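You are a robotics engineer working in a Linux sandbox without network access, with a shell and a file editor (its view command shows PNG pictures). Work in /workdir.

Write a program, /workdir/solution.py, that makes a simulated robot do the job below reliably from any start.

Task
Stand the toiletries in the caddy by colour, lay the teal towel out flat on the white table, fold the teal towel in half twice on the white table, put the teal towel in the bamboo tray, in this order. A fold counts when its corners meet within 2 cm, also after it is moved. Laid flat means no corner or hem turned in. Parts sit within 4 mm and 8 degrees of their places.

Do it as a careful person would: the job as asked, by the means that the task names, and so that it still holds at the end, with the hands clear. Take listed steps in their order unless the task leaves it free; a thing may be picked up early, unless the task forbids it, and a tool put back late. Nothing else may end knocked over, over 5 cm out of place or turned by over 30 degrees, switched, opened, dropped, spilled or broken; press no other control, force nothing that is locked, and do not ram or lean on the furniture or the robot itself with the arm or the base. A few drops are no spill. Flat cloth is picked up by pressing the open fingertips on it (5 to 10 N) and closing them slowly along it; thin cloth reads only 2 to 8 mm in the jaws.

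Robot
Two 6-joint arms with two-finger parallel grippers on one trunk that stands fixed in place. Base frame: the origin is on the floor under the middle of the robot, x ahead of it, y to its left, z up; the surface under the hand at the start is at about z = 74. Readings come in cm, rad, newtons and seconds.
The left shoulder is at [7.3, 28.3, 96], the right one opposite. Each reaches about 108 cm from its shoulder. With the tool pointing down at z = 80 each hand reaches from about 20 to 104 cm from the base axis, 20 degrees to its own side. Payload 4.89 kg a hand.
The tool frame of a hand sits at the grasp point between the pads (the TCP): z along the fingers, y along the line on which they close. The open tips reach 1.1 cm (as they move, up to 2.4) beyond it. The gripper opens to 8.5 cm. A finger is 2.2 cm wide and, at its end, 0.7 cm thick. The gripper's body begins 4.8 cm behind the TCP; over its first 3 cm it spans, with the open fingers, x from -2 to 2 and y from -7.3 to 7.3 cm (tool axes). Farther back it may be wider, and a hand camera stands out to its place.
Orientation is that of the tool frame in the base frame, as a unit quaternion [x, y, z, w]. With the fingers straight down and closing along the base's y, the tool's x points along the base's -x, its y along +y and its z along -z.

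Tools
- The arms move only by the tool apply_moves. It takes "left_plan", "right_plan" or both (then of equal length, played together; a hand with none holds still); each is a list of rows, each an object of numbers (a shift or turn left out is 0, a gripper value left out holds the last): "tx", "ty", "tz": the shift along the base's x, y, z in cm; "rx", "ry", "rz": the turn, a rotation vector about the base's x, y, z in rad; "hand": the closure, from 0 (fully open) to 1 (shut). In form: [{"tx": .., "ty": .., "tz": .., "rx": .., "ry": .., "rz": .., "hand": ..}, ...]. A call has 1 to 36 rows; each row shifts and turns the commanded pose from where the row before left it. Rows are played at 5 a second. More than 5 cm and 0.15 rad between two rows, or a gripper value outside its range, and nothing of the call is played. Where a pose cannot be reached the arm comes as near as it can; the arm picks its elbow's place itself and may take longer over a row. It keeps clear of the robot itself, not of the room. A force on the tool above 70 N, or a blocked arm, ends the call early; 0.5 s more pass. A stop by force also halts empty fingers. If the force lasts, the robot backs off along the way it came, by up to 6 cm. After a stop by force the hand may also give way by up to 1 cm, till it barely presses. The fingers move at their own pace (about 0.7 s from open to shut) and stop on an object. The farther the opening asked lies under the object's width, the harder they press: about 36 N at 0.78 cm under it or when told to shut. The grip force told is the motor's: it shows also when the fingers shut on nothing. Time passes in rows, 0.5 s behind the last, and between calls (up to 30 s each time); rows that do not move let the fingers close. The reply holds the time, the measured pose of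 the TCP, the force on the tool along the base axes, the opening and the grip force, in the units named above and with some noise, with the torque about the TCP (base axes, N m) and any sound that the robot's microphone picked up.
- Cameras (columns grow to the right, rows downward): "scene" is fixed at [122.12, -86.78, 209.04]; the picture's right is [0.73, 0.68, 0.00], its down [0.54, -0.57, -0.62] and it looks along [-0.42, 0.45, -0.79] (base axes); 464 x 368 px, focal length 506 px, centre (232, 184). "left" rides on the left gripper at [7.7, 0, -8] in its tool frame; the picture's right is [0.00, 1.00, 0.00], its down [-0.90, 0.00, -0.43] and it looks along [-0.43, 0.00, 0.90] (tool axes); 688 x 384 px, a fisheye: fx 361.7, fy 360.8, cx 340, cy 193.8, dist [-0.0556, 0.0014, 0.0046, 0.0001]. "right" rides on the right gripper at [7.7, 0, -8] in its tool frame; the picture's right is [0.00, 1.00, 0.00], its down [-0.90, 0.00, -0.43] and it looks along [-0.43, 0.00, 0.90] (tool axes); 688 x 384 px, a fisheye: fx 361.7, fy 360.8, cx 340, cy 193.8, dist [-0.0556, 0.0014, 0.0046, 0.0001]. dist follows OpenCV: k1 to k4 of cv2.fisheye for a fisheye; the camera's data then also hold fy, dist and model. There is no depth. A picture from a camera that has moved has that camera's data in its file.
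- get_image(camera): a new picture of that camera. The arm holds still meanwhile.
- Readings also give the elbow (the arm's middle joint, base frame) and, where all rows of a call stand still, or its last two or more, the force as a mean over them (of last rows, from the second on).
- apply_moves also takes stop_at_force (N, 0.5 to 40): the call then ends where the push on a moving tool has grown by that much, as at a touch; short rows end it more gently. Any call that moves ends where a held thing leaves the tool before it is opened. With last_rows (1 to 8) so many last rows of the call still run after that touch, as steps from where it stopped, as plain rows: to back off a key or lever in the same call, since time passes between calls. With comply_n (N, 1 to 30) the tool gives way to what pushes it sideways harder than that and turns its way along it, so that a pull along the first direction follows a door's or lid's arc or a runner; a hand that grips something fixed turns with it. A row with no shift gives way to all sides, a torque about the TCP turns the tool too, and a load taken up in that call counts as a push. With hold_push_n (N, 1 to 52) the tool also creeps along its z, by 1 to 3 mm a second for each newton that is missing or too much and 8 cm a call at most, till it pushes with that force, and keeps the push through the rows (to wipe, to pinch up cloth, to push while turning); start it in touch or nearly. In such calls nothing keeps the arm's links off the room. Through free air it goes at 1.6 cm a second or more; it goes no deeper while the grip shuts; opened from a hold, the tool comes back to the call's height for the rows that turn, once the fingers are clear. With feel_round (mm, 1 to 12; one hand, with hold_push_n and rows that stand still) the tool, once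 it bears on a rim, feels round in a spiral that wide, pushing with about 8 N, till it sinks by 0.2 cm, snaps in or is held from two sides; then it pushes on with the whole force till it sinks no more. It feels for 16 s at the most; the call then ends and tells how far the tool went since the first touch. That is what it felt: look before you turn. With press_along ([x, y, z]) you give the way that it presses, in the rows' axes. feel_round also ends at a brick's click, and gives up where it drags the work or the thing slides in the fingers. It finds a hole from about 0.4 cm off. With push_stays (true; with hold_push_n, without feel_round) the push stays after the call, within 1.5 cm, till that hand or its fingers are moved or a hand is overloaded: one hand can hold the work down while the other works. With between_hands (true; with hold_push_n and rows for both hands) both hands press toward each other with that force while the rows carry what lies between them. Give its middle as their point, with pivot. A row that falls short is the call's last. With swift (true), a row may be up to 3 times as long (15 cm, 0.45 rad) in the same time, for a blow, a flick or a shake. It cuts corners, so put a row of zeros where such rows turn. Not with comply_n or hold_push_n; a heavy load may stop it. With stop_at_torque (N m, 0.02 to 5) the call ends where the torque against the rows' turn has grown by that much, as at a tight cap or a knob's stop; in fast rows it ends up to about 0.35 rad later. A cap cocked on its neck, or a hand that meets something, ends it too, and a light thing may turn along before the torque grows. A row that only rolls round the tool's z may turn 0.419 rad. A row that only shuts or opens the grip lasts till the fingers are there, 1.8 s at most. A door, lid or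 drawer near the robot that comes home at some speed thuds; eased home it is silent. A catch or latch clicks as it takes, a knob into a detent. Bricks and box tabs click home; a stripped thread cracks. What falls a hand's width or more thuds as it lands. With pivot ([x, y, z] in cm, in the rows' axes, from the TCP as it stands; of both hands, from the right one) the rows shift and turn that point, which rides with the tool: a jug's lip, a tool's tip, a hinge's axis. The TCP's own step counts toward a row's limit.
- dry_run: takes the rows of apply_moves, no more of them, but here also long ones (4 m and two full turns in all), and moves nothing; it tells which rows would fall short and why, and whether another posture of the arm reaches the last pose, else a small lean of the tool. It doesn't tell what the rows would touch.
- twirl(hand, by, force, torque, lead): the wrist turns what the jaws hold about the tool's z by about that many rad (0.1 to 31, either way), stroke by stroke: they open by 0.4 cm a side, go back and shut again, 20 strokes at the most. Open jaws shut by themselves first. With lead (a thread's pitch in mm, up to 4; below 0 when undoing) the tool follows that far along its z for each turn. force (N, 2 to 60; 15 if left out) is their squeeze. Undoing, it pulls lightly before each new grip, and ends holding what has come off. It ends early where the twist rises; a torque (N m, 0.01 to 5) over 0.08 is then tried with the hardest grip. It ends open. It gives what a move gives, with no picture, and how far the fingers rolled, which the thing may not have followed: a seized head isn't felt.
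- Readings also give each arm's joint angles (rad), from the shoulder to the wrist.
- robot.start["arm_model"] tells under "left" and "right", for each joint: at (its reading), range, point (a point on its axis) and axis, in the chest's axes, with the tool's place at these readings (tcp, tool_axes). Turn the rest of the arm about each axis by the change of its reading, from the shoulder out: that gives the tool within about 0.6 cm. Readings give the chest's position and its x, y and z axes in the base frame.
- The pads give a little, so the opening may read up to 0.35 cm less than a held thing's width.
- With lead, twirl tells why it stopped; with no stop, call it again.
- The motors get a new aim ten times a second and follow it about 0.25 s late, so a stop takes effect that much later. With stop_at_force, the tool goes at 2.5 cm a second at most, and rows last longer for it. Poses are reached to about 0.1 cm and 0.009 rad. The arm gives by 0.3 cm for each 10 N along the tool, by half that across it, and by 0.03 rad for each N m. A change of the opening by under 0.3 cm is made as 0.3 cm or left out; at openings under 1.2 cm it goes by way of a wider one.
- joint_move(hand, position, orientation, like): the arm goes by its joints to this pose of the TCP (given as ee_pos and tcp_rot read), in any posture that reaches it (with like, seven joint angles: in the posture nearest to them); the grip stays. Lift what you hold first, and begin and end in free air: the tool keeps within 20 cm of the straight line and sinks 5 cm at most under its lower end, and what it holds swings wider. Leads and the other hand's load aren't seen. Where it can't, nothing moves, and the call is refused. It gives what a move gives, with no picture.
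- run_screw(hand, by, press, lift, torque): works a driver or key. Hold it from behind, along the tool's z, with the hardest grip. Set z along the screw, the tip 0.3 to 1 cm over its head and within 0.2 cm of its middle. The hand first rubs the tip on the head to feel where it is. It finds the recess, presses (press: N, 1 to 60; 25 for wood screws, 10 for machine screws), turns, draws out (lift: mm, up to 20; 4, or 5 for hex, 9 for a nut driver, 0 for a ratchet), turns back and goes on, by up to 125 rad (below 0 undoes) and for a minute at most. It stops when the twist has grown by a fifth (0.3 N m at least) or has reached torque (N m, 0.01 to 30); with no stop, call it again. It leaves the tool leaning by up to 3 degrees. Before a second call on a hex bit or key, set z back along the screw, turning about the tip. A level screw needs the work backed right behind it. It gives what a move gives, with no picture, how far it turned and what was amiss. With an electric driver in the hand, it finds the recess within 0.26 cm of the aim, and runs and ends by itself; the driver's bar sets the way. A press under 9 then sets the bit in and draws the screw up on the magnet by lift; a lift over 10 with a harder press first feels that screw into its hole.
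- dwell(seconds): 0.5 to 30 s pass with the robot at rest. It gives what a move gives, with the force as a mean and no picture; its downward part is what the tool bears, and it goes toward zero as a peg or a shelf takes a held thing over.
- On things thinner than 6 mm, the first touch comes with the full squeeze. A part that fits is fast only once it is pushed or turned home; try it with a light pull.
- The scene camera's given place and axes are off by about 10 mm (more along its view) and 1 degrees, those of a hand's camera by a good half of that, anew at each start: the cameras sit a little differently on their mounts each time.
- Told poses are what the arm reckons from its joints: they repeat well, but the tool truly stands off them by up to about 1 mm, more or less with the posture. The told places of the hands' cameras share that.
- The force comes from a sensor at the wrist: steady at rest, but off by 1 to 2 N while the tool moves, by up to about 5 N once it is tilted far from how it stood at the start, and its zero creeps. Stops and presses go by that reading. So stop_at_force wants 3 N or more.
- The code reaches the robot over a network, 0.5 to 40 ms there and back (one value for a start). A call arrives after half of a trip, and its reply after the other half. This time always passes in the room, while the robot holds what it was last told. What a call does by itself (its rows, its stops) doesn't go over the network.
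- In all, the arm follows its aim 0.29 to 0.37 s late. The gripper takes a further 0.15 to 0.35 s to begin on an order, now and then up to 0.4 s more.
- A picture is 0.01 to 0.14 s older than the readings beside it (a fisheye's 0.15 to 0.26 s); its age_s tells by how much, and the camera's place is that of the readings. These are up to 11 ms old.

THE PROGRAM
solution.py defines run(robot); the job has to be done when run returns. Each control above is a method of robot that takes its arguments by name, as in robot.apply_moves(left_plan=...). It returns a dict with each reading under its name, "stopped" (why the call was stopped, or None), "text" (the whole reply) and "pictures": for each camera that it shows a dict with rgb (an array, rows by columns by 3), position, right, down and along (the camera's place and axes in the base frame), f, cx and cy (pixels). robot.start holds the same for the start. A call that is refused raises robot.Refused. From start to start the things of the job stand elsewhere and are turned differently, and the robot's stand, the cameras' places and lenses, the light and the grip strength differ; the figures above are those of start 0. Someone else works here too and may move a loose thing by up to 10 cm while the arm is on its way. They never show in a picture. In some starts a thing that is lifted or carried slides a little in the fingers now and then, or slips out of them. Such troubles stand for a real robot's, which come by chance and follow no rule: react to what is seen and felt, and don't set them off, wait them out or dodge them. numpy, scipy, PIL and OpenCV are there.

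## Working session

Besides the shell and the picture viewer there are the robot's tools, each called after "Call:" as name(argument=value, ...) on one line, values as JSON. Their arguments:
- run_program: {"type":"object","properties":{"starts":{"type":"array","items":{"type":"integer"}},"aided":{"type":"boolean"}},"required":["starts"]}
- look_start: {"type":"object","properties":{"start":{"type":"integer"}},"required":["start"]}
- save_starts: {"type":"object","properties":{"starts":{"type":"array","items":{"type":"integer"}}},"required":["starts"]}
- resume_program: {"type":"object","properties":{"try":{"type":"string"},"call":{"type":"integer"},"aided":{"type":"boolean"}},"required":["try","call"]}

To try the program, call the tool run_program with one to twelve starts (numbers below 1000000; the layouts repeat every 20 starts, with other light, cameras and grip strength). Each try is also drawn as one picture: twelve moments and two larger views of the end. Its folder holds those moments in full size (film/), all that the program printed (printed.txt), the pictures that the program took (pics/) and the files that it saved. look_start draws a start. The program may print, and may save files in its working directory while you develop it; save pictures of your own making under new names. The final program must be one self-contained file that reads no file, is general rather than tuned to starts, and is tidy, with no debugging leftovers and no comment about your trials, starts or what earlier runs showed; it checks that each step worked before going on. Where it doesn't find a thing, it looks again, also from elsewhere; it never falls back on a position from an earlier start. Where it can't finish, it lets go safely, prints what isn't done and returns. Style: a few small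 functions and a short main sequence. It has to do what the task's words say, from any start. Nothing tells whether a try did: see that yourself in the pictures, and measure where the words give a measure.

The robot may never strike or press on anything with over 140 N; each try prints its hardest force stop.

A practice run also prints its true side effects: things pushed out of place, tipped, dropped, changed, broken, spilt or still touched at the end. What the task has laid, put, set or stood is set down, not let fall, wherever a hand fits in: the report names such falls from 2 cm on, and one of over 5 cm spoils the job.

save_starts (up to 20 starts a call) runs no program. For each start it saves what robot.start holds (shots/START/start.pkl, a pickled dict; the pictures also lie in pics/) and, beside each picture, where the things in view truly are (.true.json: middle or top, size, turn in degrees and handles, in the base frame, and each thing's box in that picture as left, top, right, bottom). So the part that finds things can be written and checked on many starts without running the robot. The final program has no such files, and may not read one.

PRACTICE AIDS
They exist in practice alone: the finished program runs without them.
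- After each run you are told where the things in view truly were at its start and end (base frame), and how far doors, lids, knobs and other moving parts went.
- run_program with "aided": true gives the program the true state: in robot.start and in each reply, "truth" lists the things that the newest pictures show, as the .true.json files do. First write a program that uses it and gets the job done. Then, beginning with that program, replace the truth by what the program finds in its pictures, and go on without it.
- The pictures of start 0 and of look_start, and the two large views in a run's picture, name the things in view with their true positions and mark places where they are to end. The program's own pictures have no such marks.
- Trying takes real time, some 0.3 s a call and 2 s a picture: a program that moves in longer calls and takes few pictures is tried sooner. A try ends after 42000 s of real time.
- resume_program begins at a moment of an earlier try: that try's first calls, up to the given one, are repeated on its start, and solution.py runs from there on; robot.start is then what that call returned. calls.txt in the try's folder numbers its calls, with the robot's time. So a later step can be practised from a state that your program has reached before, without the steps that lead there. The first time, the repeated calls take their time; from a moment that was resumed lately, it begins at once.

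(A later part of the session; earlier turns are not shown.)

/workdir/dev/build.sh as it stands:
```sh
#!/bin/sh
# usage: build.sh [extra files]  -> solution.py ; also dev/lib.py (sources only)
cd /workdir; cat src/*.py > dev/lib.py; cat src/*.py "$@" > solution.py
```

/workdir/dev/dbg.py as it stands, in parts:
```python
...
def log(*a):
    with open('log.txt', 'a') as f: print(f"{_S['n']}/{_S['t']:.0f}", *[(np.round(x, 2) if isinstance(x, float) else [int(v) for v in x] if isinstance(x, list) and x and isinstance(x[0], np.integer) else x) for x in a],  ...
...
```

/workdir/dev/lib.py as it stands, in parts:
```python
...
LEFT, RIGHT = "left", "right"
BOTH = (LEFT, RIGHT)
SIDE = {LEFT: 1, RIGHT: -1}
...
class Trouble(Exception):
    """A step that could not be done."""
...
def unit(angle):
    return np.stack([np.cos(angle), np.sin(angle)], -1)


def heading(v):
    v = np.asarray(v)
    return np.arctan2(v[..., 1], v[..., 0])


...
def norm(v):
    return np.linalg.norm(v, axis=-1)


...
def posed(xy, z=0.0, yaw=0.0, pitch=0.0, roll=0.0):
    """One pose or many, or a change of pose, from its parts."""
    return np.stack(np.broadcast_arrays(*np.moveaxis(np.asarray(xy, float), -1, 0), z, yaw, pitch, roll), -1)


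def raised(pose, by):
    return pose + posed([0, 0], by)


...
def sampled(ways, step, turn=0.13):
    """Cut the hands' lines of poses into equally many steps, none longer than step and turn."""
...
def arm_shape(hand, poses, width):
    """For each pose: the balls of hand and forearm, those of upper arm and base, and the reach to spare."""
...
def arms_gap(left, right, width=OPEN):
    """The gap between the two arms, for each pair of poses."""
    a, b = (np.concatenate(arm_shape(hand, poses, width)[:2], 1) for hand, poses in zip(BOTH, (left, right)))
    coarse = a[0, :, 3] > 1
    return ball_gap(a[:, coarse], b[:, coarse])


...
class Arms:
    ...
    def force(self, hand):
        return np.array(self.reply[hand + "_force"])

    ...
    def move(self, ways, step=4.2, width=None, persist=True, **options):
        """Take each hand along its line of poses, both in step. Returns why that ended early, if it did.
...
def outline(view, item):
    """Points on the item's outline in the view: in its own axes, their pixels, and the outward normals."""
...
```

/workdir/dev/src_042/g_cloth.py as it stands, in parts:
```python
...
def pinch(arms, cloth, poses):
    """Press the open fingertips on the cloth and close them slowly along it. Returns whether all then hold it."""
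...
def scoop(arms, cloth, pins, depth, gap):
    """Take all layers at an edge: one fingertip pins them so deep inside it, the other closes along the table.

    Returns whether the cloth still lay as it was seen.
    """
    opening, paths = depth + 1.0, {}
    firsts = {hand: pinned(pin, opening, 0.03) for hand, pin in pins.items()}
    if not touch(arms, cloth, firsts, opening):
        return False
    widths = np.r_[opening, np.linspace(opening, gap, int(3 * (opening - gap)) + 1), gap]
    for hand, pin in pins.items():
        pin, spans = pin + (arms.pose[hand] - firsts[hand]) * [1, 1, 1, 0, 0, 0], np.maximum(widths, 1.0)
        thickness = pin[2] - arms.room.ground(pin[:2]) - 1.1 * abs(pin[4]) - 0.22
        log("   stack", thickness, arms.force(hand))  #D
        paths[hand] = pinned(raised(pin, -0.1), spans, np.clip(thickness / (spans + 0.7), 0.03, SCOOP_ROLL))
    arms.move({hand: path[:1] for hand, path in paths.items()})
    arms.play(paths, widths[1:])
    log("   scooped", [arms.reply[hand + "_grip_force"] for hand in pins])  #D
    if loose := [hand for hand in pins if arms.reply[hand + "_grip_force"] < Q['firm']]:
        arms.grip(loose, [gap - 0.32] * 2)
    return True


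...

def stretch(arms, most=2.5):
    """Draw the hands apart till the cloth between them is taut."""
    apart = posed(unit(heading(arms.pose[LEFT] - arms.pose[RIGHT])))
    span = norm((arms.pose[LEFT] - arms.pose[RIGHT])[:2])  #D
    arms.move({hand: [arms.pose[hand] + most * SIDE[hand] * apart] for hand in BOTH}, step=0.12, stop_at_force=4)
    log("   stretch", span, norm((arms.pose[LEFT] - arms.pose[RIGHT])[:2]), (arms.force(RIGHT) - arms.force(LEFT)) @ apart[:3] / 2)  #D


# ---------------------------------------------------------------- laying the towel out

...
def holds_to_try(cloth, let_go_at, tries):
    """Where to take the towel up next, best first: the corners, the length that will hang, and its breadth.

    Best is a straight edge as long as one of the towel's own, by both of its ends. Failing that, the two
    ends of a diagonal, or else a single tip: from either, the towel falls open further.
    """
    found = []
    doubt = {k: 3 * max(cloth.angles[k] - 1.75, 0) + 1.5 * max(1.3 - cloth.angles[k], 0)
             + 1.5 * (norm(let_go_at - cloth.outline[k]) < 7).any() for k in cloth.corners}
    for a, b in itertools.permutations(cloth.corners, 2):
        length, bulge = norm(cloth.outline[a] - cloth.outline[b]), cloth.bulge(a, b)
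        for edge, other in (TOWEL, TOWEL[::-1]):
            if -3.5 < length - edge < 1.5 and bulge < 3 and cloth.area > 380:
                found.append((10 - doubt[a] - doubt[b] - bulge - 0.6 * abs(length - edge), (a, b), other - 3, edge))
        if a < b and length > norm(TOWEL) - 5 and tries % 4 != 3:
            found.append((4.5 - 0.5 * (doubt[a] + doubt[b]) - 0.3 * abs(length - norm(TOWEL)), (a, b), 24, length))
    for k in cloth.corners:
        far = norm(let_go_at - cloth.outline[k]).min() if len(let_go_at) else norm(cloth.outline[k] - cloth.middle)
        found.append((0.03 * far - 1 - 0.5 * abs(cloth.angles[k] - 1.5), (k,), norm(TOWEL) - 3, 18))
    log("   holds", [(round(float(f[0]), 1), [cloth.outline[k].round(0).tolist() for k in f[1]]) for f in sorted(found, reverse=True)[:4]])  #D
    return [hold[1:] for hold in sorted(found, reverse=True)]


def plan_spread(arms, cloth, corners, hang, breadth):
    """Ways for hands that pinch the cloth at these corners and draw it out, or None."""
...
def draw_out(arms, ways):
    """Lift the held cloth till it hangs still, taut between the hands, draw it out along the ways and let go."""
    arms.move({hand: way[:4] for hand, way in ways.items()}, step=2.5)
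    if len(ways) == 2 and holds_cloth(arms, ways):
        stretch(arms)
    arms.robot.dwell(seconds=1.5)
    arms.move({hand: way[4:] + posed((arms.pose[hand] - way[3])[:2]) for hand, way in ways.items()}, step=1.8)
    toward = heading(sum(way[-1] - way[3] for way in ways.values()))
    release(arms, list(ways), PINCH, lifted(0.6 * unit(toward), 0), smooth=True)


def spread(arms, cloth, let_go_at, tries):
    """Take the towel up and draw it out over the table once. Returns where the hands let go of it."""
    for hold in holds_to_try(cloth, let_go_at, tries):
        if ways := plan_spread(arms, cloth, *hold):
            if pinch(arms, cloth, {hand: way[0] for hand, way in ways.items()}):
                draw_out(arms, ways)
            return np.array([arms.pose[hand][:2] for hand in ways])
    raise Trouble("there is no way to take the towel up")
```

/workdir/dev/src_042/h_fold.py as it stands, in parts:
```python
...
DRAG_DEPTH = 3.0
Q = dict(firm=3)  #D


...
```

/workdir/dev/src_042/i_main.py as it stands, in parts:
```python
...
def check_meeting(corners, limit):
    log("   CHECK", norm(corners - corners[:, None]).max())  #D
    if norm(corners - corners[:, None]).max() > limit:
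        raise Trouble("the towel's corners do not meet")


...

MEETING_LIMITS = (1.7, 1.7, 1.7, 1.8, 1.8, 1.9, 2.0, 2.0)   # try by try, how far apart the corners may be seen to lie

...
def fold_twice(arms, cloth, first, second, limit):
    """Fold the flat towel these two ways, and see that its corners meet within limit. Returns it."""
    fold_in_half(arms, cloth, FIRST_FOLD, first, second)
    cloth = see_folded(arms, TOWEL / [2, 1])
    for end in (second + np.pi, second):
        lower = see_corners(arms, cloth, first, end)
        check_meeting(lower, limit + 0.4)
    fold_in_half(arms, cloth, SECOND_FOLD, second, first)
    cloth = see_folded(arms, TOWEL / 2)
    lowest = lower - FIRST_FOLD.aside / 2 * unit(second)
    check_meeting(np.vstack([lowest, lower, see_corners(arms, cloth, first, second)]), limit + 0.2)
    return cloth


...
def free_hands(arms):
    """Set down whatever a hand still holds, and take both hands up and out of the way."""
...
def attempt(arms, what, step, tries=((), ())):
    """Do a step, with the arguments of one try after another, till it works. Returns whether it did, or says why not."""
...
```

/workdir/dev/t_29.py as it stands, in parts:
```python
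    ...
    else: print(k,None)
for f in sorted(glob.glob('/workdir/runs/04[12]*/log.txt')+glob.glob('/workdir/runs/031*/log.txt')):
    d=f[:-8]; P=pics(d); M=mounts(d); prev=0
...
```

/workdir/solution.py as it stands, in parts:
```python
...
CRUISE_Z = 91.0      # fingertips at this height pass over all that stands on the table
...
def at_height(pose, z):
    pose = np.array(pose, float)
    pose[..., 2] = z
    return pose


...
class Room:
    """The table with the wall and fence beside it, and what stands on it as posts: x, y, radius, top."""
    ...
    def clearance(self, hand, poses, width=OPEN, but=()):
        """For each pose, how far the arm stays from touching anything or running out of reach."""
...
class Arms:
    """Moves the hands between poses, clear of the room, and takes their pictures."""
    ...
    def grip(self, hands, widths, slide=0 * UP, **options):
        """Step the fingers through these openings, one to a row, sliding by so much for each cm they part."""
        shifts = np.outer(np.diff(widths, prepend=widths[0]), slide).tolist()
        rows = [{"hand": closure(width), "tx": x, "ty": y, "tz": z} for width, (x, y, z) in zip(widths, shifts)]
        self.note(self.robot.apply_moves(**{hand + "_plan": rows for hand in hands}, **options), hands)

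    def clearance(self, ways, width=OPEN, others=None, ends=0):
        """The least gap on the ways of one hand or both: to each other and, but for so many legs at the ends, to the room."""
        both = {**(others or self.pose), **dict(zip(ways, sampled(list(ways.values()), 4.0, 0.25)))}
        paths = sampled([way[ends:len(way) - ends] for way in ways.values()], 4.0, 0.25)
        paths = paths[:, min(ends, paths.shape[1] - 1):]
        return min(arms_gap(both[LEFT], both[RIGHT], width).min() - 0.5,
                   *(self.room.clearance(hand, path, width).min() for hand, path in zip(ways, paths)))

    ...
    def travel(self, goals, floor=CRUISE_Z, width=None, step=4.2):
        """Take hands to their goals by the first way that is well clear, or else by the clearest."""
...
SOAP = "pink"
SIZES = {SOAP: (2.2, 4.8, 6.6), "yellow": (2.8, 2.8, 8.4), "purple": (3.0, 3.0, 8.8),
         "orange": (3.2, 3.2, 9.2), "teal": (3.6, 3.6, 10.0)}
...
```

View /workdir/dev/m.png

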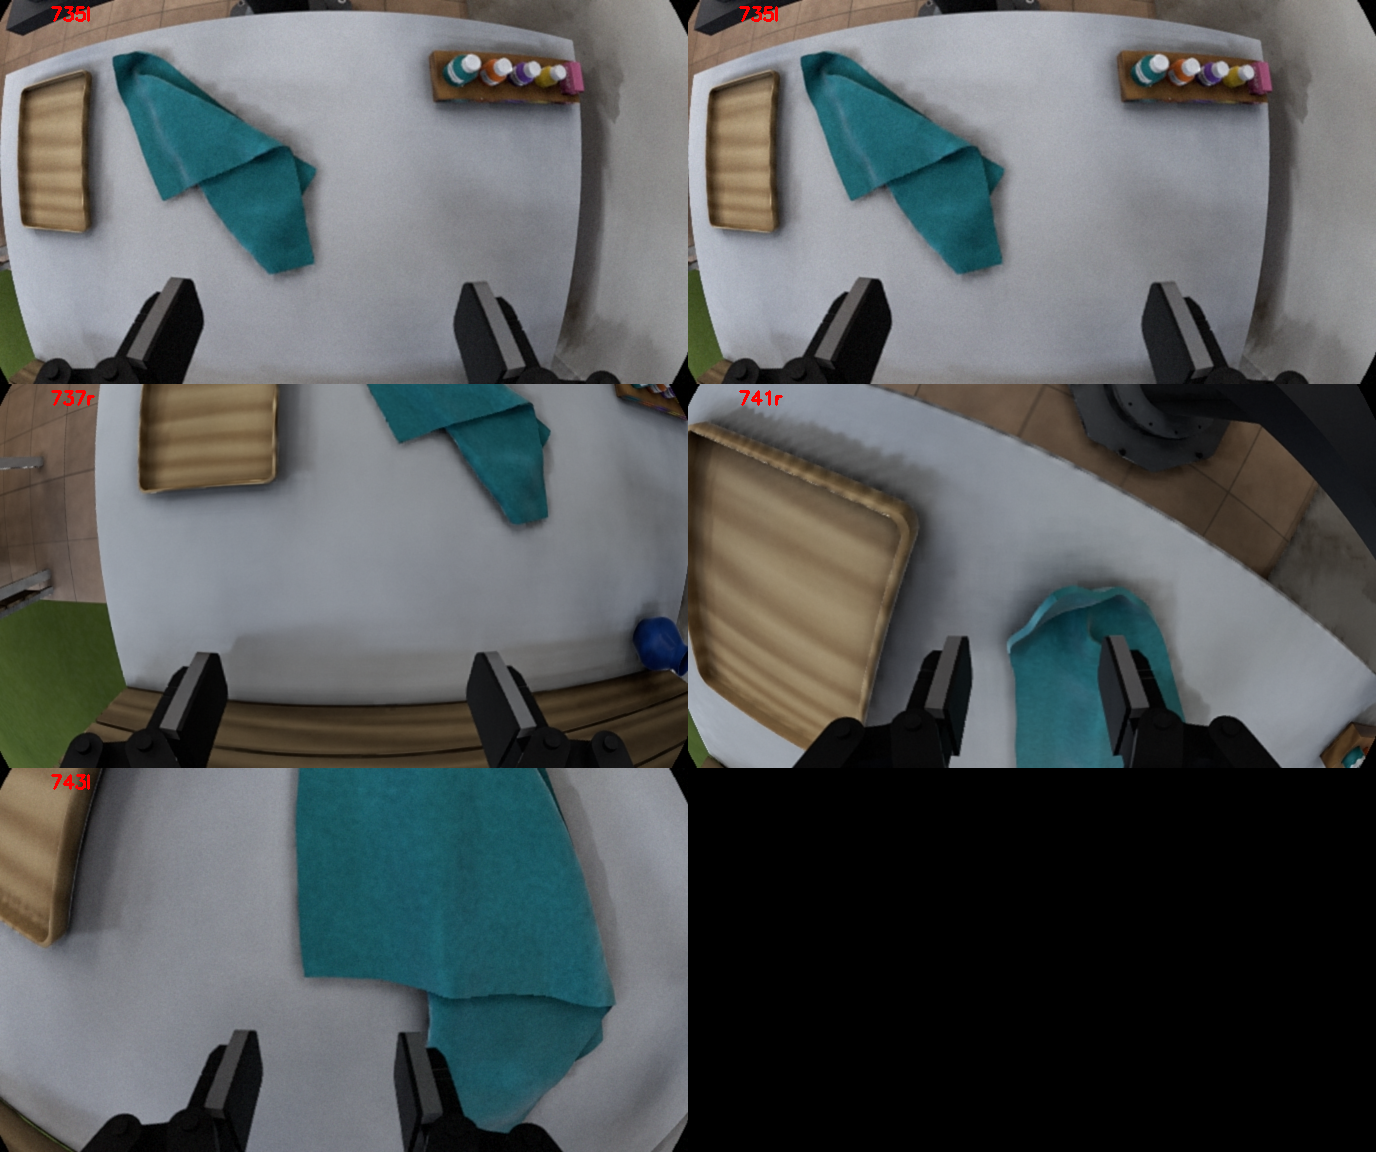

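```bash
cd /workdir; python - <<'EOF'
p='src/g_cloth.py'; s=open(p).read()
s=s.replace("+ 1.5 * (norm(let_go_at - cloth.outline[k]) < 7).any() for","+ 1.5 * (norm(let_go_at - cloth.outline[k]) < 7).sum() ** 2 for")
old=s[s.index("def spread(arms"):]
new='''def spread(arms, cloth, let_go_at, tries):
    """Take the towel up and draw it out once. Returns where the hands have let go of it since it last moved."""
    for hold in holds_to_try(cloth, let_go_at, tries):
        if ways := plan_spread(arms, cloth, *hold):
            if pinch(arms, cloth, {hand: way[0] for hand, way in ways.items()}):
                draw_out(arms, ways)
                let_go_at = []
            return np.array([*let_go_at, *(arms.pose[hand][:2] for hand in ways)])
    raise Trouble("there is no way to take the towel up")
'''
s=s.replace(old,new); open(p,'w').write(s)
EOF
awk -F/ '$1>=255 && $1<=300' runs/042_start79/log.txt | cut -c1-420; sed -n '262,282p' runs/042_start79/calls.txt | tr '\n' ';'; cat runs/042_start79/printed.txt; grep -h "!! stopped" runs/04[12]*/log.txt runs/031*/log.txt | grep -v "left the tool" | cut -c1-200
```

```text
256/420    cloth 2 471 0.83
256/420 SEEN 1 0.43 None
256/420    holds [(4.2, [[89.0, -13.0], [41.0, -11.0]]), (3.2, [[44.0, -16.0], [89.0, -13.0]]), (0.1, [[41.0, -11.0]]), (-0.1, [[44.0, -16.0]])]
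256/420    plan [[87.3, -12.6], [42.8, -11.6]] {'right': [[87.3, -12.6, 86.9, -0.0, -0.3, 0.0], [80.8, 0.0, 100.4, 0.0, -0.3, 0.0], [80.8, -25.0, 74.9, 0.0, -0.3, 0.0]], 'left': [[42.8, -11.6, 86.9, -0.0, 0.0, 0.0], [36.2, -0.0, 100.4, 0.0, 0.0, 0.0], [36.2, -25.0, 74.9, 0.0, 0.0, 0.0]]} 1.5
262/427    drift [([0.2, -0.0], 3), ([-0.0, -0.2], 6)]
267/448    pinch [('right', np.float64(74.6), 0.64), ('left', np.float64(74.4), 0.68)]
270/458    stretch 44.54 49.47 1.45
273/465 !! stopped stopped in row 10 (left hand): the arm was blocked (hand on the other arm); the commanded pose is now the measured one
275/466 !! stopped stopped in row 1 (left hand): the arm was blocked (arm near the other arm); the commanded pose is now the measured one
282/474    cloth 2 353 0.83
282/474 SEEN 2 0.33 None
282/474    holds [(2.4, [[77.0, -13.0], [30.0, -8.0]]), (1.5, [[31.0, -12.0], [77.0, -13.0]]), (-0.6, [[65.0, -4.0]]), (-0.9, [[70.0, -5.0]])]
282/474    plan [[75.2, -12.2], [31.5, -8.3]] {'right': [[75.2, -12.2, 86.9, -0.1, 0.0, 0.0], [80.4, 0.0, 100.4, 0.0, -0.6, 0.0], [80.4, -25.0, 74.9, 0.0, 0.0, 0.0]], 'left': [[31.5, -8.3, 86.9, -0.1, 0.0, 0.0], [36.6, -0.0, 100.4, 0.0, 0.0, 0.0], [36.6, -25.0, 74.9, 0.0, 0.0, 0.0]]} 1.6
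288/480    drift [([0.2, -0.0], 1), ([-0.0, -0.0], 5)]
293/503    pinch [('right', np.float64(74.0), 0.76), ('left', np.float64(74.5), 0.6)]
296/513    stretch 43.91 48.95 2.35
262 426.9 s get_image;263 427.8 s apply_moves;264 431.1 s apply_moves;265 432.0 s apply_moves;266 437.5 s apply_moves;267 447.9 s apply_moves;268 449.7 s apply_moves;269 453.1 s apply_moves;270 458.0 s apply_moves;271 460.1 s dwell;272 462.3 s apply_moves;273 464.7 s apply_moves;274 465.6 s apply_moves;275 466.2 s apply_moves;276 466.2 s dry_run;277 469.5 s apply_moves;278 471.2 s apply_moves;279 472.3 s dwell;280 472.4 s get_image;281 473.5 s dwell;282 473.6 s get_image;273/465 !! stopped stopped in row 10 (left hand): the arm was blocked (hand on the other arm); the commanded pose is now the measured one
275/466 !! stopped stopped in row 1 (left hand): the arm was blocked (arm near the other arm); the commanded pose is now the measured one
263/424 !! stopped stopped in row 4 (left hand): the arm was blocked (hand on the other arm); the commanded pose is now the measured one
245/379 !! stopped stopped in row 12 (right hand): the force on the tool passed its limit at 77 N (the readings are from after the stop); the commanded pose is now the measured one
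910/1626 !! stopped stopped in row 22 (left hand): the arm was blocked (forearm on something outside); the commanded pose is now the measured one
806/1469 !! stopped stopped in row 19 (left hand): the arm was blocked (forearm on something outside); the commanded pose is now the measured one
664/1180 !! stopped stopped in row 21 (left hand): the arm was blocked (forearm on something outside); the commanded pose is now the measured one
691/1232 !! stopped stopped in row 22 (left hand): the arm was blocked (forearm on something outside); the commanded pose is now the measured one
```

```bash
cd /workdir; grep "!! stopped" runs/04[12]*/log.txt runs/031*/log.txt | grep -v "left the tool" | cut -c1-140; f=$(grep -l "hand on the other" runs/031*/log.txt); awk -F/ '$1>=245 && $1<=270' $f | cut -c1-420; python dev/pic.py 042_start79 260 262; python - <<'EOF'
import sys; sys.path.insert(0,'/workdir/dev')
from lib import *
np.set_printoptions(precision=1,suppress=True,linewidth=200)
for s in (0,2.5):
  L=np.linspace([36.2-s, -0.0, 100.4, 0.0, 0.0, 0.0], [36.2-s, -25.0, 74.9, 0.0, 0.0, 0.0],11); R=np.linspace([80.8+s, 0.0, 100.4, 0.0, -0.3, 0.0], [80.8+s, -25.0, 74.9, 0.0, -0.3, 0.0],11)
  print(arms_gap(L,R,1))
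  a,b=(np.concatenate(arm_shape(h,p,1)[:2],1) for h,p in zip(BOTH,(L,R)))
  g=norm(a[:,:,None,:3]-b[:,None,:,:3])-a[:,:,None,3]-b[:,None,:,3]
  for k in (5,7,9,10): i,j=np.unravel_index(g[k].argmin(),g[k].shape); print(k,i-a.shape[1],j-a.shape[1],a[k,i],b[k,j])
EOF
cat dev/kin.py | head -60
```

```text
runs/042_start79/log.txt:273/465 !! stopped stopped in row 10 (left hand): the arm was blocked (hand on the other arm); the commanded pose i
runs/042_start79/log.txt:275/466 !! stopped stopped in row 1 (left hand): the arm was blocked (arm near the other arm); the commanded pose i
runs/031_start52/log.txt:263/424 !! stopped stopped in row 4 (left hand): the arm was blocked (hand on the other arm); the commanded pose is
runs/031_start53/log.txt:245/379 !! stopped stopped in row 12 (right hand): the force on the tool passed its limit at 77 N (the readings are
runs/031_start53/log.txt:910/1626 !! stopped stopped in row 22 (left hand): the arm was blocked (forearm on something outside); the commande
runs/031_start54/log.txt:806/1469 !! stopped stopped in row 19 (left hand): the arm was blocked (forearm on something outside); the commande
runs/031_start55/log.txt:664/1180 !! stopped stopped in row 21 (left hand): the arm was blocked (forearm on something outside); the commande
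runs/031_start59/log.txt:691/1232 !! stopped stopped in row 22 (left hand): the arm was blocked (forearm on something outside); the commande
250/380    drift [([0.2, -0.2], 5), ([-0.0, -0.0], 2)]
255/401    pinch [('right', np.float64(74.3), 0.65), ('left', np.float64(74.2), 0.65)]
258/413    stretch 46.1 51.12 2.8
263/424 !! stopped stopped in row 4 (left hand): the arm was blocked (hand on the other arm); the commanded pose is now the measured one
264/424    dry left hand would fall short: row 1 (row 1: the arm would meet the other arm; short by 6.4 cm and 0.017 rad; another posture of the arm reaches the last pose)
265/424    dry left hand would fall short: row 1 (row 1: the arm would meet the other arm; short by 6.4 cm and 0.017 rad; another posture of the arm reaches the last pose)
266/424    dry left hand would fall short: row 1 (row 1: the arm would meet the other arm; short by 6.4 cm and 0.017 rad; another posture of the arm reaches the last pose)
267/424    dry left hand would fall short: row 1 (row 1: the arm would meet the other arm; short by 6.4 cm and 0.017 rad; another posture of the arm reaches the last pose)
268/424    dry left hand would fall short: row 1 (row 1: the arm would meet the other arm; short by 6.4 cm and 0.017 rad; another posture of the arm reaches the last pose)
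269/424    dry left hand would fall short: row 1 (row 1: the arm would meet the other arm; short by 6.4 cm and 0.017 rad; another posture of the arm reaches the last pose)
270/424    dry left hand would fall short: row 1 (row 1: the arm would meet the other arm; short by 6.4 cm and 0.017 rad; another posture of the arm reaches the last pose)
[8.3 7.  5.9 5.2 5.  5.1 5.6 6.  6.  6.5 6.4]
5 -19 -4 [ 36.2 -12.5 116.2   4.4] [ 29.7 -22.3 128.3   7.3]
7 -19 -5 [ 36.2 -17.5 111.2   4.4] [ 26.2 -24.7 121.3   5.6]
9 -19 -5 [ 36.2 -22.5 106.1   4.4] [ 28.5 -26.1 120.2   5.6]
10 -19 -6 [ 36.2 -25.  103.5   4.4] [ 23.7 -27.2 113.6   5.4]
[6.5 5.  3.6 2.8 2.5 2.8 3.4 3.1 3.4 3.5 3.5]
5 -19 -4 [ 33.7 -12.5 116.2   4.4] [ 31.4 -22.1 126.9   7.3]
7 -19 -5 [ 33.7 -17.5 111.2   4.4] [ 27.5 -24.7 120.2   5.6]
9 -19 -6 [ 33.7 -22.5 106.1   4.4] [ 23.4 -26.6 113.4   5.4]
10 -19 -6 [ 33.7 -25.  103.5   4.4] [ 24.4 -27.2 112.8   5.4]
import numpy as np, pickle
from scipy.spatial.transform import Rotation as Rot
J=[0,1,3,4,5,6]
class Kin:
    def __init__(s,start,h):
        m=start['arm_model'][h]; c=np.array(start['chest position'])
        s.at=np.array(m['at'])[J]; s.pt=np.array(m['point'])[J]+c; s.ax=np.array(m['axis'])[J]; s.ax/=np.linalg.norm(s.ax,axis=1)[:,None]
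        s.rng=np.array(m['range'])[J]
        s.tcp=np.array(m['tcp'])+c; s.R=Rot.from_matrix(np.array(m['tool_axes']).T).as_matrix()
    def fk(s,q):
        R=np.eye(3); t=np.zeros(3); P=[];A=[]
        for p,a,d in zip(s.pt,s.ax,q-s.at):
            P.append(R@p+t); A.append(R@a)
            r=Rot.from_rotvec(a*d).as_matrix()
            t=t+R@(p-r@p); R=R@r
        return R@s.tcp+t,R@s.R,np.array(P),np.array(A)
    def ik(s,p,R,q):
        q=np.array(q,float)
        for i in range(60):
            x,Rx,P,A=s.fk(q)
            e=np.r_[p-x,20*Rot.from_matrix(R@Rx.T).as_rotvec()]
            if np.linalg.norm(e)<0.02: return q,True
            Jm=np.vstack([np.cross(A,x-P).T,20*A.T])
            dq=np.linalg.solve(Jm.T@Jm+1*np.eye(6),Jm.T@e)
            q+=dq*min(1,0.3/np.abs(dq).max())
        return q,False
```

```bash
cd /workdir; sh dev/build.sh; cat > dev/t_30.py <<'EOF'
import sys,glob,re; sys.path.insert(0,'/workdir/dev')
from lib import *
np.set_printoptions(precision=1,suppress=True,linewidth=200)
R=[]
for f in sorted(glob.glob('/workdir/runs/04[12]*/log.txt')+glob.glob('/workdir/runs/031*/log.txt')):
    L=open(f).read().split('\n'); plan=None
    for i,l in enumerate(L):
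        if '   plan [' in l and '{' in l: plan=eval(l[l.index('{'):l.index('}')+1])
        if '   stretch' in l and plan and len(plan)==2:
            a,b=map(float,l.split()[2:4]); s=(b-a)/2
            P={h:np.array(plan[h]) for h in BOTH}; ap=posed(unit(heading(P[LEFT][1]-P[RIGHT][1])))
            g=[]
            for st in (0,s):
                W=[np.vstack([np.linspace(P[h][1],P[h][2],12),raised(P[h][2],4),raised(P[h][2],9)])+st*SIDE[h]*ap for h in BOTH]; g.append(arms_gap(*W,1).min())
            nxt=[]
            for m in L[i+1:]:
                if ' cloth ' in m: break
                nxt.append(m)
            R.append((g[1],g[0],s,a,f[-19:-8],l.split()[0],sum('dry' in m for m in nxt),sum('blocked' in m for m in nxt)))
R.sort(); print(len(R))
for r in R[:32]: print(*[round(float(x),1) if isinstance(x,float) else x for x in r])
print([ (round(r[0],1),r[-2]) for r in R[32:] if r[-2]])
EOF
python dev/t_30.py
```

```text
396
-2.1 1.4 2.5 43.9 042_start79 296/513 0 0
-1.7 1.0 2.5 45.8 041_start71 549/950 16 0
-1.7 0.3 2.5 46.1 031_start52 258/413 16 1
-0.8 2.1 2.5 44.4 042_start78 285/488 0 0
0.1 2.8 2.5 43.7 031_start57 1062/1955 0 0
0.9 1.4 0.3 38.4 041_start70 417/723 0 0
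0.9 1.5 0.4 38.1 041_start70 443/779 0 0
1.2 4.3 2.5 44.5 042_start79 270/458 0 2
1.2 1.6 0.2 38.6 041_start70 391/665 0 0
1.2 3.5 2.3 37.9 042_start82 535/926 0 0
1.4 1.4 0.0 35.7 042_start82 661/1155 0 0
1.4 2.1 0.4 36.8 042_start87 1172/1807 0 0
2.6 5.9 2.5 41.1 042_start84 270/422 0 0
2.6 2.8 0.1 39.3 041_start64 270/403 0 0
2.7 6.7 2.6 37.4 042_start79 346/619 1 0
2.9 4.7 2.5 44.8 042_start85 270/440 0 0
2.9 3.9 0.7 38.3 031_start54 373/638 0 0
3.0 6.1 2.5 37.2 042_start81 753/1232 0 0
3.0 4.6 1.1 37.7 042_start77 270/446 0 0
3.2 5.3 2.5 42.4 042_start86 266/430 0 0
3.3 2.5 0.5 38.0 041_start74 272/429 0 0
3.3 2.6 0.3 23.4 031_start52 785/908 0 0
3.3 2.5 0.4 21.6 031_start55 601/1058 0 0
3.4 2.8 0.3 23.5 031_start53 1217/2181 0 0
3.5 2.7 0.4 23.3 031_start56 1005/1809 0 0
3.5 2.6 0.4 23.3 031_start55 628/1116 0 0
3.5 2.8 0.3 23.7 031_start55 1201/2216 0 0
3.5 3.2 0.2 23.8 031_start59 655/1173 0 0
3.5 2.9 0.3 23.5 031_start56 770/1394 0 0
3.6 5.6 1.6 39.7 031_start58 1234/2189 0 0
3.6 3.4 0.2 24.2 042_start84 634/1063 0 0
3.6 2.9 0.4 23.5 031_start56 366/651 0 0
[(np.float64(4.7), 4), (np.float64(4.7), 16), (np.float64(4.8), 16), (np.float64(4.9), 16), (np.float64(5.1), 2), (np.float64(5.9), 23), (np.float64(6.2), 16), (np.float64(6.3), 6), (np.float64(7.1), 23), (np.float64(7.1), 1), (np.float64(7.4), 6), (np.float64(7.8), 14), (np.float64(8.5), 6), (np.float64(13.6), 2), (np.float64(14.0), 3), (np.float64(17.0), 4), (np.float64(17.2), 3), (np.float64(17.3), 3), (np.float64(21.4), 3), (np.float64(22.3), 13), (np.float64(24.7), 10)]
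```

```bash
cd /workdir; python - <<'EOF'
p='src/g_cloth.py'; s=open(p).read()
old=s[s.index("def stretch(arms"):s.index("# ---------------------------------------------------------------- laying")]
new='''def stretch(arms, ways):
    """Draw the hands apart till the cloth between them is taut, as far as the arms then have room on these ways."""
    apart = posed(unit(heading(arms.pose[LEFT] - arms.pose[RIGHT])))
    left, right = sampled([ways[hand] for hand in BOTH], 4.0)
    most = next((by for by in (2.5, 1.5, 0.8) if arms_gap(left + by * apart, right - by * apart, 1).min() > 2.6), 0.3)
    span = norm((arms.pose[LEFT] - arms.pose[RIGHT])[:2])  #D
    arms.move({hand: [arms.pose[hand] + most * SIDE[hand] * apart] for hand in BOTH}, step=0.12, stop_at_force=4)
    log("   stretch", span, norm((arms.pose[LEFT] - arms.pose[RIGHT])[:2]), (arms.force(RIGHT) - arms.force(LEFT)) @ apart[:3] / 2, most)  #D


'''
s=s.replace(old,new).replace("        stretch(arms)\n","        stretch(arms, {hand: way[3:] for hand, way in ways.items()})\n"); open(p,'w').write(s)
EOF
cat > dev/t_31.py <<'EOF'
import sys,glob,re,numpy as np
R={1:[],2:[],3:[]}
for f in sorted(sum((glob.glob(f'/workdir/runs/{r}_*/log.txt') for r in sys.argv[1:]),[])):
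    cur=None
    for l in open(f):
        m=re.match(r'(\d+)/\d+ (\d)done (\[\[.*?\]\])',l)
        if m:
            st=int(m[2]); cur=None
            if st:
                C=np.array(eval(m[3]))[:,:2]; D=np.linalg.norm(C-C[:,None],axis=2)
                t=D.max() if st>1 else max(D[0,1],D[2,3])
                cur=[round(t,1),f[-10:-8],m[1],None,[]]; R[st].append(cur)
        elif cur and 'SIZE' in l:
            s=np.sort(np.array(re.search(r'\[(.*)\]',l)[1].split(),float)); size=np.array([13.75,41 if st==1 else 20.5]); e=s-np.repeat(size,2)-.6
            cur[3]=round(float(e[np.abs(e).argmax()]),1)
        elif cur and 'CHECK' in l: cur[4].append(float(l.split()[-1]))
for st in R:
    print('stage',st,'(truth check size start)')
    print('; '.join(f"{r[0]} {max(r[4],default=-1):.1f} {r[3]} s{r[1]}" for r in sorted(R[st],key=lambda r:r[0])))
EOF
python dev/t_31.py 042
```

```text
stage 1 (truth check size start)
0.7 0.8 -0.7 s76; 0.8 0.9 -0.7 s81; 1.0 0.9 0.8 s82; 1.1 1.2 -0.5 s78; 1.2 1.4 -0.7 s79; 1.2 1.5 -0.7 s79; 1.2 1.3 -0.5 s81; 1.2 1.2 -0.6 s83; 1.3 1.5 -0.9 s82; 1.3 1.1 -0.6 s87; 1.4 1.5 0.8 s78; 1.4 1.5 0.9 s84; 1.4 1.6 -0.6 s84; 1.4 1.3 -0.9 s86; 1.4 1.5 0.8 s86; 1.4 1.5 -0.8 s87; 1.5 1.4 -0.9 s77; 1.5 1.9 0.9 s78; 1.5 1.3 0.8 s83; 1.6 1.7 0.9 s76; 1.6 1.7 0.6 s82; 1.6 1.7 -0.7 s87; 1.7 1.6 -0.7 s85; 1.8 1.6 0.6 s79; 1.8 2.1 -0.9 s80; 1.8 1.9 -1.0 s83; 1.9 1.9 1.0 s84; 2.1 2.2 1.1 s85; 2.4 2.4 1.4 s81; 9.9 -1.0 4.4 s77; 10.4 -1.0 4.8 s77; 26.8 -1.0 11.4 s86; 26.9 -1.0 11.5 s80; 27.7 -1.0 12.9 s76
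stage 2 (truth check size start)
0.6 0.6 -0.7 s80; 0.6 1.0 0.5 s85; 0.7 1.0 -0.8 s78; 0.7 1.2 -1.0 s79; 0.8 0.8 0.4 s82; 0.8 0.6 -0.3 s86; 0.9 0.8 -0.5 s78; 0.9 0.9 -0.5 s87; 1.0 0.9 -0.8 s77; 1.1 1.4 -0.7 s84; 1.2 2.2 1.1 s76; 1.2 1.6 -0.5 s78; 1.2 1.4 -0.8 s79; 1.2 1.9 -0.5 s79; 1.2 1.5 -0.7 s82; 1.2 1.4 0.5 s84; 1.3 1.3 0.5 s82; 1.3 1.2 0.5 s83; 1.4 1.9 -0.5 s76; 1.4 2.1 1.0 s81; 1.5 1.9 0.3 s83; 1.5 0.9 -0.3 s84; 1.5 1.8 1.3 s87; 1.6 1.9 -0.3 s85; 1.6 2.7 -0.6 s86; 1.7 1.9 0.7 s81; 1.9 1.0 0.3 s87; 2.0 2.8 0.8 s83; 2.1 2.5 0.4 s81
stage 3 (truth check size start)
0.6 0.7 -1.1 s85; 0.8 0.5 -0.4 s78; 0.9 1.0 -1.0 s78; 0.9 0.8 -1.3 s79; 1.0 0.9 -1.7 s77; 1.1 1.2 -1.1 s80; 1.1 0.9 -1.2 s82; 1.2 1.3 -0.7 s78; 1.2 1.3 -0.7 s86; 1.3 0.7 -1.1 s83; 1.3 0.7 -0.6 s84; 1.4 1.6 -1.3 s76; 1.4 1.7 -0.8 s81; 1.4 0.8 -0.5 s85; 1.4 0.9 -1.5 s87; 1.5 0.6 -0.9 s76; 1.6 1.6 -0.9 s83; 1.7 1.2 -0.4 s83; 1.8 1.2 -1.2 s84; 1.8 1.6 -0.3 s87; 1.9 2.1 -0.7 s79; 1.9 2.1 -1.5 s86; 2.0 1.7 -0.7 s81; 2.0 2.2 -0.3 s82; 2.1 2.2 -0.6 s79; 2.2 1.2 -0.9 s81; 2.2 1.4 -1.5 s82; 3.7 3.8 0.9 s84; 3.8 2.9 1.1 s87
```

```bash
cd /workdir; cat > dev/t_32.py <<'EOF'
import sys,glob,re,numpy as np
for f in sorted(sum((glob.glob(f'/workdir/runs/{r}_*/log.txt') for r in sys.argv[1:]),[])):
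    o=''
    for l in open(f):
        m=re.match(r'(\d+)/\d+ (\d)done (\[\[.*?\]\])',l)
        if m and int(m[2]):
            st=int(m[2]); C=np.array(eval(m[3]))[:,:2]; D=np.linalg.norm(C-C[:,None],axis=2)
            if st==1: o+=f"\n{f[-10:-8]} F1 {D[0,1]:.1f},{D[2,3]:.1f}"
            else: o+=f" | {D.max():.1f} "+' '.join(f'{x:.1f},{y:.1f}' for x,y in C[1:])
        elif 'CHECK' in l: o+=f" ({float(l.split()[-1]):.1f})"
    print(o,end='')
print()
EOF
python dev/t_32.py 042
```

```text
76 F1 1.2,1.6 (1.7) (1.3) | 1.4 0.9,-0.5 1.4,-0.1 1.2,-0.7 (1.9) | 1.5 1.2,-0.7 1.5,-0.2 1.1,-0.5 (0.6)
76 F1 0.7,0.6 (0.7) (0.8) | 1.2 0.3,-0.3 0.5,-0.1 -0.3,0.7 (2.2) | 1.4 0.3,-0.4 0.6,-0.5 -0.6,0.3 (1.6)
76 F1 27.7,2.6
77 F1 10.4,2.1
77 F1 9.9,3.1
77 F1 0.4,1.5 (1.4) (0.1) | 1.0 0.4,0.2 1.0,-0.3 0.6,-0.5 (0.9) | 1.0 0.4,0.1 1.0,-0.3 0.3,-0.1 (0.9)
78 F1 0.1,1.1 (1.2) (0.4) | 1.2 0.2,0.3 0.9,0.1 -0.3,-0.2 (1.6) | 1.2 0.0,0.0 0.6,-0.4 -0.6,-0.4 (1.3)
78 F1 0.7,1.5 (1.9) (0.6) | 0.9 0.0,-0.6 0.3,-0.1 0.1,-0.9 (0.8) | 0.8 0.3,-0.7 0.4,-0.2 0.2,-0.5 (0.5)
78 F1 0.1,1.4 (1.5) (0.6) | 0.7 0.1,-0.0 0.0,0.7 0.2,-0.0 (1.0) | 0.9 0.1,0.0 -0.5,0.7 -0.3,0.3 (1.0)
79 F1 1.0,1.8 (1.6) (0.1) | 1.2 0.7,1.0 1.0,0.3 0.9,-0.2 (1.4) | 0.9 0.6,0.7 0.9,0.1 0.6,-0.0 (0.8)
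79 F1 0.4,1.2 (1.4) (0.5) | 0.7 -0.1,0.4 0.6,0.2 -0.0,-0.2 (1.2) | 1.9 -0.4,0.3 0.3,0.2 -1.6,0.5 (2.1)
79 F1 0.9,1.2 (1.5) (0.2) | 1.2 0.3,1.0 1.0,0.6 -0.1,0.3 (1.9) | 2.1 -0.3,1.0 0.4,0.8 -1.7,1.0 (2.2)
80 F1 2.2,26.9
80 F1 0.3,1.8 (2.1) (0.2) | 0.6 0.4,0.2 0.5,0.1 0.2,-0.4 (0.6) | 1.1 0.6,-0.1 0.9,-0.6 -0.1,-0.6 (1.2)
81 F1 2.4,1.2 (1.1) (2.4) | 2.1 0.3,-2.1 0.7,-0.4 0.2,-0.4 (2.5) | 2.2 0.3,-1.9 0.5,-0.3 -0.4,0.2 (1.2)
81 F1 0.4,0.8 (0.9) (0.2) | 1.7 0.4,0.1 1.6,-0.5 1.0,-0.3 (1.9) | 2.0 0.4,0.0 1.9,-0.7 0.9,-0.4 (1.7)
81 F1 0.9,1.2 (1.3) (0.2) | 1.4 0.2,0.8 0.7,0.1 -0.7,0.1 (2.1) | 1.4 0.0,0.6 0.5,0.1 -0.9,0.3 (1.7)
82 F1 0.4,1.6 (1.7) (0.2) | 1.3 0.4,0.3 0.8,-0.9 0.1,0.0 (1.3) | 2.2 0.3,-0.0 0.4,-1.3 -0.6,0.7 (1.4)
82 F1 0.3,1.3 (1.5) (0.2) | 0.8 -0.3,0.3 -0.1,-0.4 0.0,-0.4 (0.8) | 1.1 -0.2,0.0 0.1,-0.8 -0.6,0.1 (0.9)
82 F1 0.7,1.0 (0.9) (0.1) | 1.2 0.2,0.9 0.8,0.6 -0.4,0.5 (1.5) | 2.0 -0.1,0.9 0.5,0.8 -1.4,1.4 (2.2)
83 F1 0.7,1.8 (1.9) (0.3) | 1.3 0.6,-0.2 1.2,0.5 0.9,-0.1 (1.2) | 1.3 0.8,-0.4 1.3,0.1 0.6,-0.1 (0.7)
83 F1 1.2,1.2 (1.2) (1.1) | 1.5 0.1,-1.0 0.8,0.2 0.3,0.5 (1.9) | 1.7 -0.0,-1.0 0.7,0.3 -0.1,0.7 (1.2)
83 F1 1.1,1.5 (1.3) (1.3) | 2.0 0.9,-0.7 1.8,-0.8 0.8,-0.6 (2.8) | 1.6 0.6,-0.6 1.4,-0.8 0.3,-0.3 (1.6)
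84 F1 1.1,1.4 (1.5) (1.3) | 1.2 0.0,-1.2 0.3,-0.3 -0.2,-0.1 (1.4) | 1.8 -0.2,-1.4 -0.4,-0.3 -0.7,0.3 (1.2)
84 F1 0.8,1.4 (1.6) (0.5) | 1.1 0.1,-0.5 0.7,-0.8 0.2,-0.2 (1.4) | 3.7 0.4,-0.6 0.8,-1.1 -1.8,1.5 (3.8)
84 F1 0.7,1.9 (1.9) (0.2) | 1.5 0.3,0.9 0.6,1.4 0.5,0.4 (0.9) | 1.3 0.5,0.6 0.3,1.3 0.2,0.6 (0.7)
85 F1 1.3,2.1 (2.2) (1.4) | 1.6 1.2,-0.3 1.4,-0.3 1.1,-1.1 (1.9) | 1.4 1.2,-0.6 1.3,-0.5 0.8,-1.1 (0.8)
85 F1 0.4,1.7 (1.6) (0.3) | 0.6 0.4,-0.3 0.3,-0.3 -0.0,-0.6 (1.0) | 0.6 0.4,-0.3 0.4,-0.4 0.4,-0.5 (0.7)
86 F1 0.1,1.4 (1.3) (0.2) | 1.6 0.1,0.1 1.2,-1.1 0.3,0.0 (2.7) | 1.9 -0.0,-0.1 0.7,-1.4 -0.7,-0.1 (2.1)
86 F1 2.2,26.8
86 F1 0.1,1.4 (1.5) (0.1) | 0.8 0.2,0.3 0.4,0.7 0.3,0.0 (0.6) | 1.2 0.3,0.0 -0.3,0.7 -0.9,0.1 (1.3)
87 F1 1.3,1.0 (1.1) (0.1) | 1.9 0.3,1.4 0.8,1.7 -0.0,1.4 (1.0) | 1.8 -0.1,1.2 0.4,1.4 -1.0,1.5 (1.6)
87 F1 1.5,1.6 (1.7) (1.7) | 1.5 -0.1,-1.5 -0.1,-0.3 -0.6,-0.5 (1.8) | 3.8 -0.2,-1.7 -0.2,-0.3 -2.3,1.5 (2.9)
87 F1 0.7,1.4 (1.5) (0.2) | 0.9 0.7,0.1 0.8,-0.3 0.3,-0.6 (0.9) | 1.4 0.7,-0.1 1.1,-0.8 0.4,-0.7 (0.9)
```

```bash
cd /workdir; python - <<'EOF'
p='src/g_cloth.py'; s=open(p).read()
s=s.replace("< Q['firm']]","< 3]"); open(p,'w').write(s)
p='src/h_fold.py'; s=open(p).read()
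s=s.replace("Q = dict(firm=3)  #D\n","Q = {}  #D\n"); open(p,'w').write(s)
p='src/i_main.py'; s=open(p).read()
s=s.replace("MEETING_LIMITS = (1.7, 1.7, 1.7, 1.8, 1.8, 1.9, 2.0, 2.0)   # try by try, how far apart the corners may be seen to lie",
"MEETING_LIMITS = np.linspace(1.3, 2.0, 8)   # try by try, how far apart the corners that show may lie")
s=s.replace("check_meeting(lower, limit + 0.4)","check_meeting(lower, MEETING_LIMITS[-1] + 0.1)").replace("second)]), limit + 0.2)","second)]), limit + 0.4)")
open(p,'w').write(s)
EOF
cat dev/caddies.py | cut -c1-200 | head; cat dev/head.py dev/main_x9.py; cat dev/track.py | head -70
cat > dev/main_drop.py <<'EOF'


_line_up = line_up
_DROP = {}
def line_up(arms, name, put, width):
    rng = _DROP.setdefault('rng', np.random.default_rng(int(arms.room.caddy[0] * 1000)))
    todo = _DROP.setdefault('todo', [SOAP, SOAP] + list(rng.permutation(list(SIZES)[1:])[:2]))
    if name in todo:
        todo.remove(name)
        a = at_height(arms.pose[LEFT], CRUISE_Z); b = at_height(put, CRUISE_Z)
        p = a + rng.uniform(0, 0.8) * (b - a)
        arms.travel({LEFT: p}, step=2.2)
        q = p + [0, 0, 0, 0, *rng.uniform(-0.3, 0.3, 2)]
        if arms.room.clearance(LEFT, q).min() > 1: arms.move({LEFT: [q]})
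        arms.grip([LEFT], [width + 1.5] * 4)
        log("DROPPED", name, p)
        raise Trouble("dropped")
    return _line_up(arms, name, put, width)


def run(robot):
    arms = Arms(robot, Room())
    if attempt(arms, "the whole job", survey):
        attempt(arms, "standing the toiletries in the caddy", stand_toiletries)
    free_hands(arms)
EOF
sh dev/build.sh dev/main_drop.py dev/dbg.py; python -c "import ast;ast.parse(open('/workdir/solution.py').read())"
```

```text
_CADDIES = [[53.5, 26.5], [34.2, 19.7], [44.2, 20.3], [31.3, 33.1], [41.0, 23.0], [35.0, 43.9], [43.4, 41.5], [29.0, 18.0], [35.8, 46.2], [35.2, 35.1], [32.8, 34.5], [51.3, 38.1], [41.6, 44.9], [37.6,
import json, pickle, gzip
def which():
    c = _S['T']['caddy']['centre']
    return int(np.argmin([norm(np.subtract(c[:2], p)) for p in _CADDIES]))
_X = {'on': False, 'u': 0.0, 'v': 1, 'order': [0, 1, 2, 3], 'id': '', 'par': {}}
def rec(tag, **more):
    t = _S['T']['teal towel']; C = towel_truth()[_X['order']]
    R = np.c_[turned(C[:, :2] - C[0, :2], -_X['u']) * [1, _X['v']], C[:, 2] - 74]
    log(tag, R.round(1).tolist(), t['lies_open'], t['top_z'], more or '')
    with open('rec.jsonl', 'a') as f: print(json.dumps(dict(id=_X['id'], call=_S['n'], tag=tag.strip(), R=R.round(2).tolist(), C=C.tolist(), u=float(_X['u']), open=t['lies_open'], top=t['top_z'], par=_X['par'], **more), default=lambda x: np.asarray(x).tolist()), file=f)
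def keep(arms, view, hand, tag):
    with gzip.open(f"v_{_X['id']}_{tag}.pkz", 'wb') as f: pickle.dump(dict(pic=view.picture, mount=arms.mount[hand], C=towel_truth()[_X['order']], pose=dict(arms.pose), tray=arms.room.tray), f)
def DEBUG(arms, tag, hands, **more):
    if _X['on']:
        v = arms.look(hands[0], 0.5); rec(_X['on'] + tag.strip(), w=[arms.width(h) for h in hands], g=[arms.reply[h + '_grip_force'] for h in hands], pose=[arms.pose[h].round(2) for h in hands], **more); keep(arms, v, hands[0], _X['on'] + tag.strip())
def box(cloth):
    r = cloth.rectangle()
    if r is None: r = cv2.boxPoints(cv2.minAreaRect(cloth.outline.astype(np.float32))).astype(float)
    return r
def frame_of(corners, length):
    k = min(range(2), key=lambda k: abs(sides(corners)[[k, k + 2]].mean() - length))
    a, b, c, d = np.roll(corners, -k, 0)
    return (a + d) / 2, (b + c) / 2, (a + b) / 2, (c + d) / 2
def run_in(room, across):
    way = room.tray[2] + np.pi / 2 * across
    return way + np.pi * (unit(way) @ (room.tray[:2] - (room.low + room.high) / 2) < 0)
def close_ups(arms, cloth, f):
    C = towel_truth()[_X['order']]; c = C[:2 if f == 1 else 4].mean(0); hand = LEFT if c[1] > 0 else RIGHT; yaw = heading(cloth.middle - c[:2])
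    arms.travel({h: ASIDE[h] for h in BOTH if h != hand})
    for k, (turn, pitch, distance) in enumerate(((0, -0.4, 24), (0, 0.3, 22))[:1 if f == 1 else 2]):
        keep(arms, arms.inspect(hand, c, distance, wrap(yaw + turn), pitch, floor=80), hand, f'{f}close{k}')
N = 36
def params(i):
    pick = lambda j, opts: opts[np.random.default_rng(j + 100 * (i // 12)).permutation(12)[i % 12] % len(opts)]
    return dict(firm=pick(1, (3, 3, 99)))
def apply(P): Q.update(P)
def run(robot):
    arms = Arms(robot, Room()); room = arms.room
    survey(arms); n = which()
    try: stand_toiletries(arms)
    except Trouble as e: log('TROUBLE', e)
    room.posts.pop("towel", None)
    for k in range(N // 12):
        i = (n + 4) % 20 % 12 + 12 * k; P = params(i); apply(P); _X.update(on=False, id=i, par=P); log('PAR', i, P)
        try: see_to_towel(arms, 2.6)
        except Exception as e: log('TROUBLE', _tb.format_exc()[-200:]); free_hands(arms)
        if _time.time() - _S['t0'] > 4200: break
    attempt(arms, "check", check_toiletries); free_hands(arms)
def g1(a): return ' '.join(f'{v:.1f}' for v in np.ravel(a))
def TRACK(stage, centre, a, b, **more):
    if 'teal towel' not in _S['T']: return
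    C = towel_truth()[:, :2] - centre
    if stage == 1:
        _X.update(order=sorted(range(4), key=lambda k: (C[k] @ unit(b) < 0, C[k] @ unit(a) < 0)), u=a, v=np.sign(np.sin(b - a)), on='1'); _X['o1'] = _X['order']; rec('1before', mid=centre, **more)
    elif stage == 2:
        o = _X.get('o1') or sorted(range(4), key=lambda k: (C[k] @ unit(a) < 0, towel_truth()[k, 2]))
        _X.update(order=[o[0], o[1], o[3], o[2]], u=a, v=np.sign(np.sin(b - a)), on='2'); rec('2before', mid=centre, **more)
    elif stage == 3: _X['on'] = '3'; rec('3before', **more)
    else: _X['u'] += a
def views(arms, cloth, tag, which=(0, 1, 2), corners=slice(0, 4)):
    C = towel_truth()[_X['order']]; c = C[corners].mean(0); hand = LEFT if c[1] > 3 else RIGHT; yaw = heading(cloth.middle - c[:2])
    arms.travel({h: ASIDE[h] for h in BOTH if h != hand})
    for k, (p, yaw, pitch, distance) in enumerate(((c, 0, LOOK_DOWN, 24), (lifted(cloth.middle, 75), 0, LOOK_DOWN, 32), (c, wrap(yaw), -0.35, 22))):
        if k in which: keep(arms, arms.inspect(hand, p, distance, yaw, pitch, floor=80), hand, f'{tag}view{k}')
def KEEP(arms, view, hand, cloth, k):
    if 'teal towel' not in _S['T']: return
    with gzip.open(f"v_{_X['id']}_{_X['on']}c{_S['n']}.pkz", 'wb') as f: pickle.dump(dict(pic=view.picture, mount=arms.mount[hand], C=towel_truth()[_X['order']], pose=dict(arms.pose), tray=arms.room.tray, box=cloth.box(), k=k, z=cloth.z, outline=cloth.outline, u=_X['u'], v=_X['v'], hand=hand), f)
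def DONE(cloth):
    if 'teal towel' in _S['T']: rec(f"{_X['on']}done", area=round(cloth.area), box=cloth.box(), rect=cloth.rectangle() is not None, z=cloth.z, mid=_S['T']['teal towel'].get('centre'))
def SEEN(cloth, tries):
    r = cloth.rectangle(); _X['on'] = False
    log('SEEN', tries, _S['T'].get('teal towel', {}).get('lies_open'), None if r is None else sides(r))
    if r is not None and 'teal towel' in _S['T']: _X['order'] = [0, 1, 2, 3]; rec('0done', box=r, tries=tries)
```

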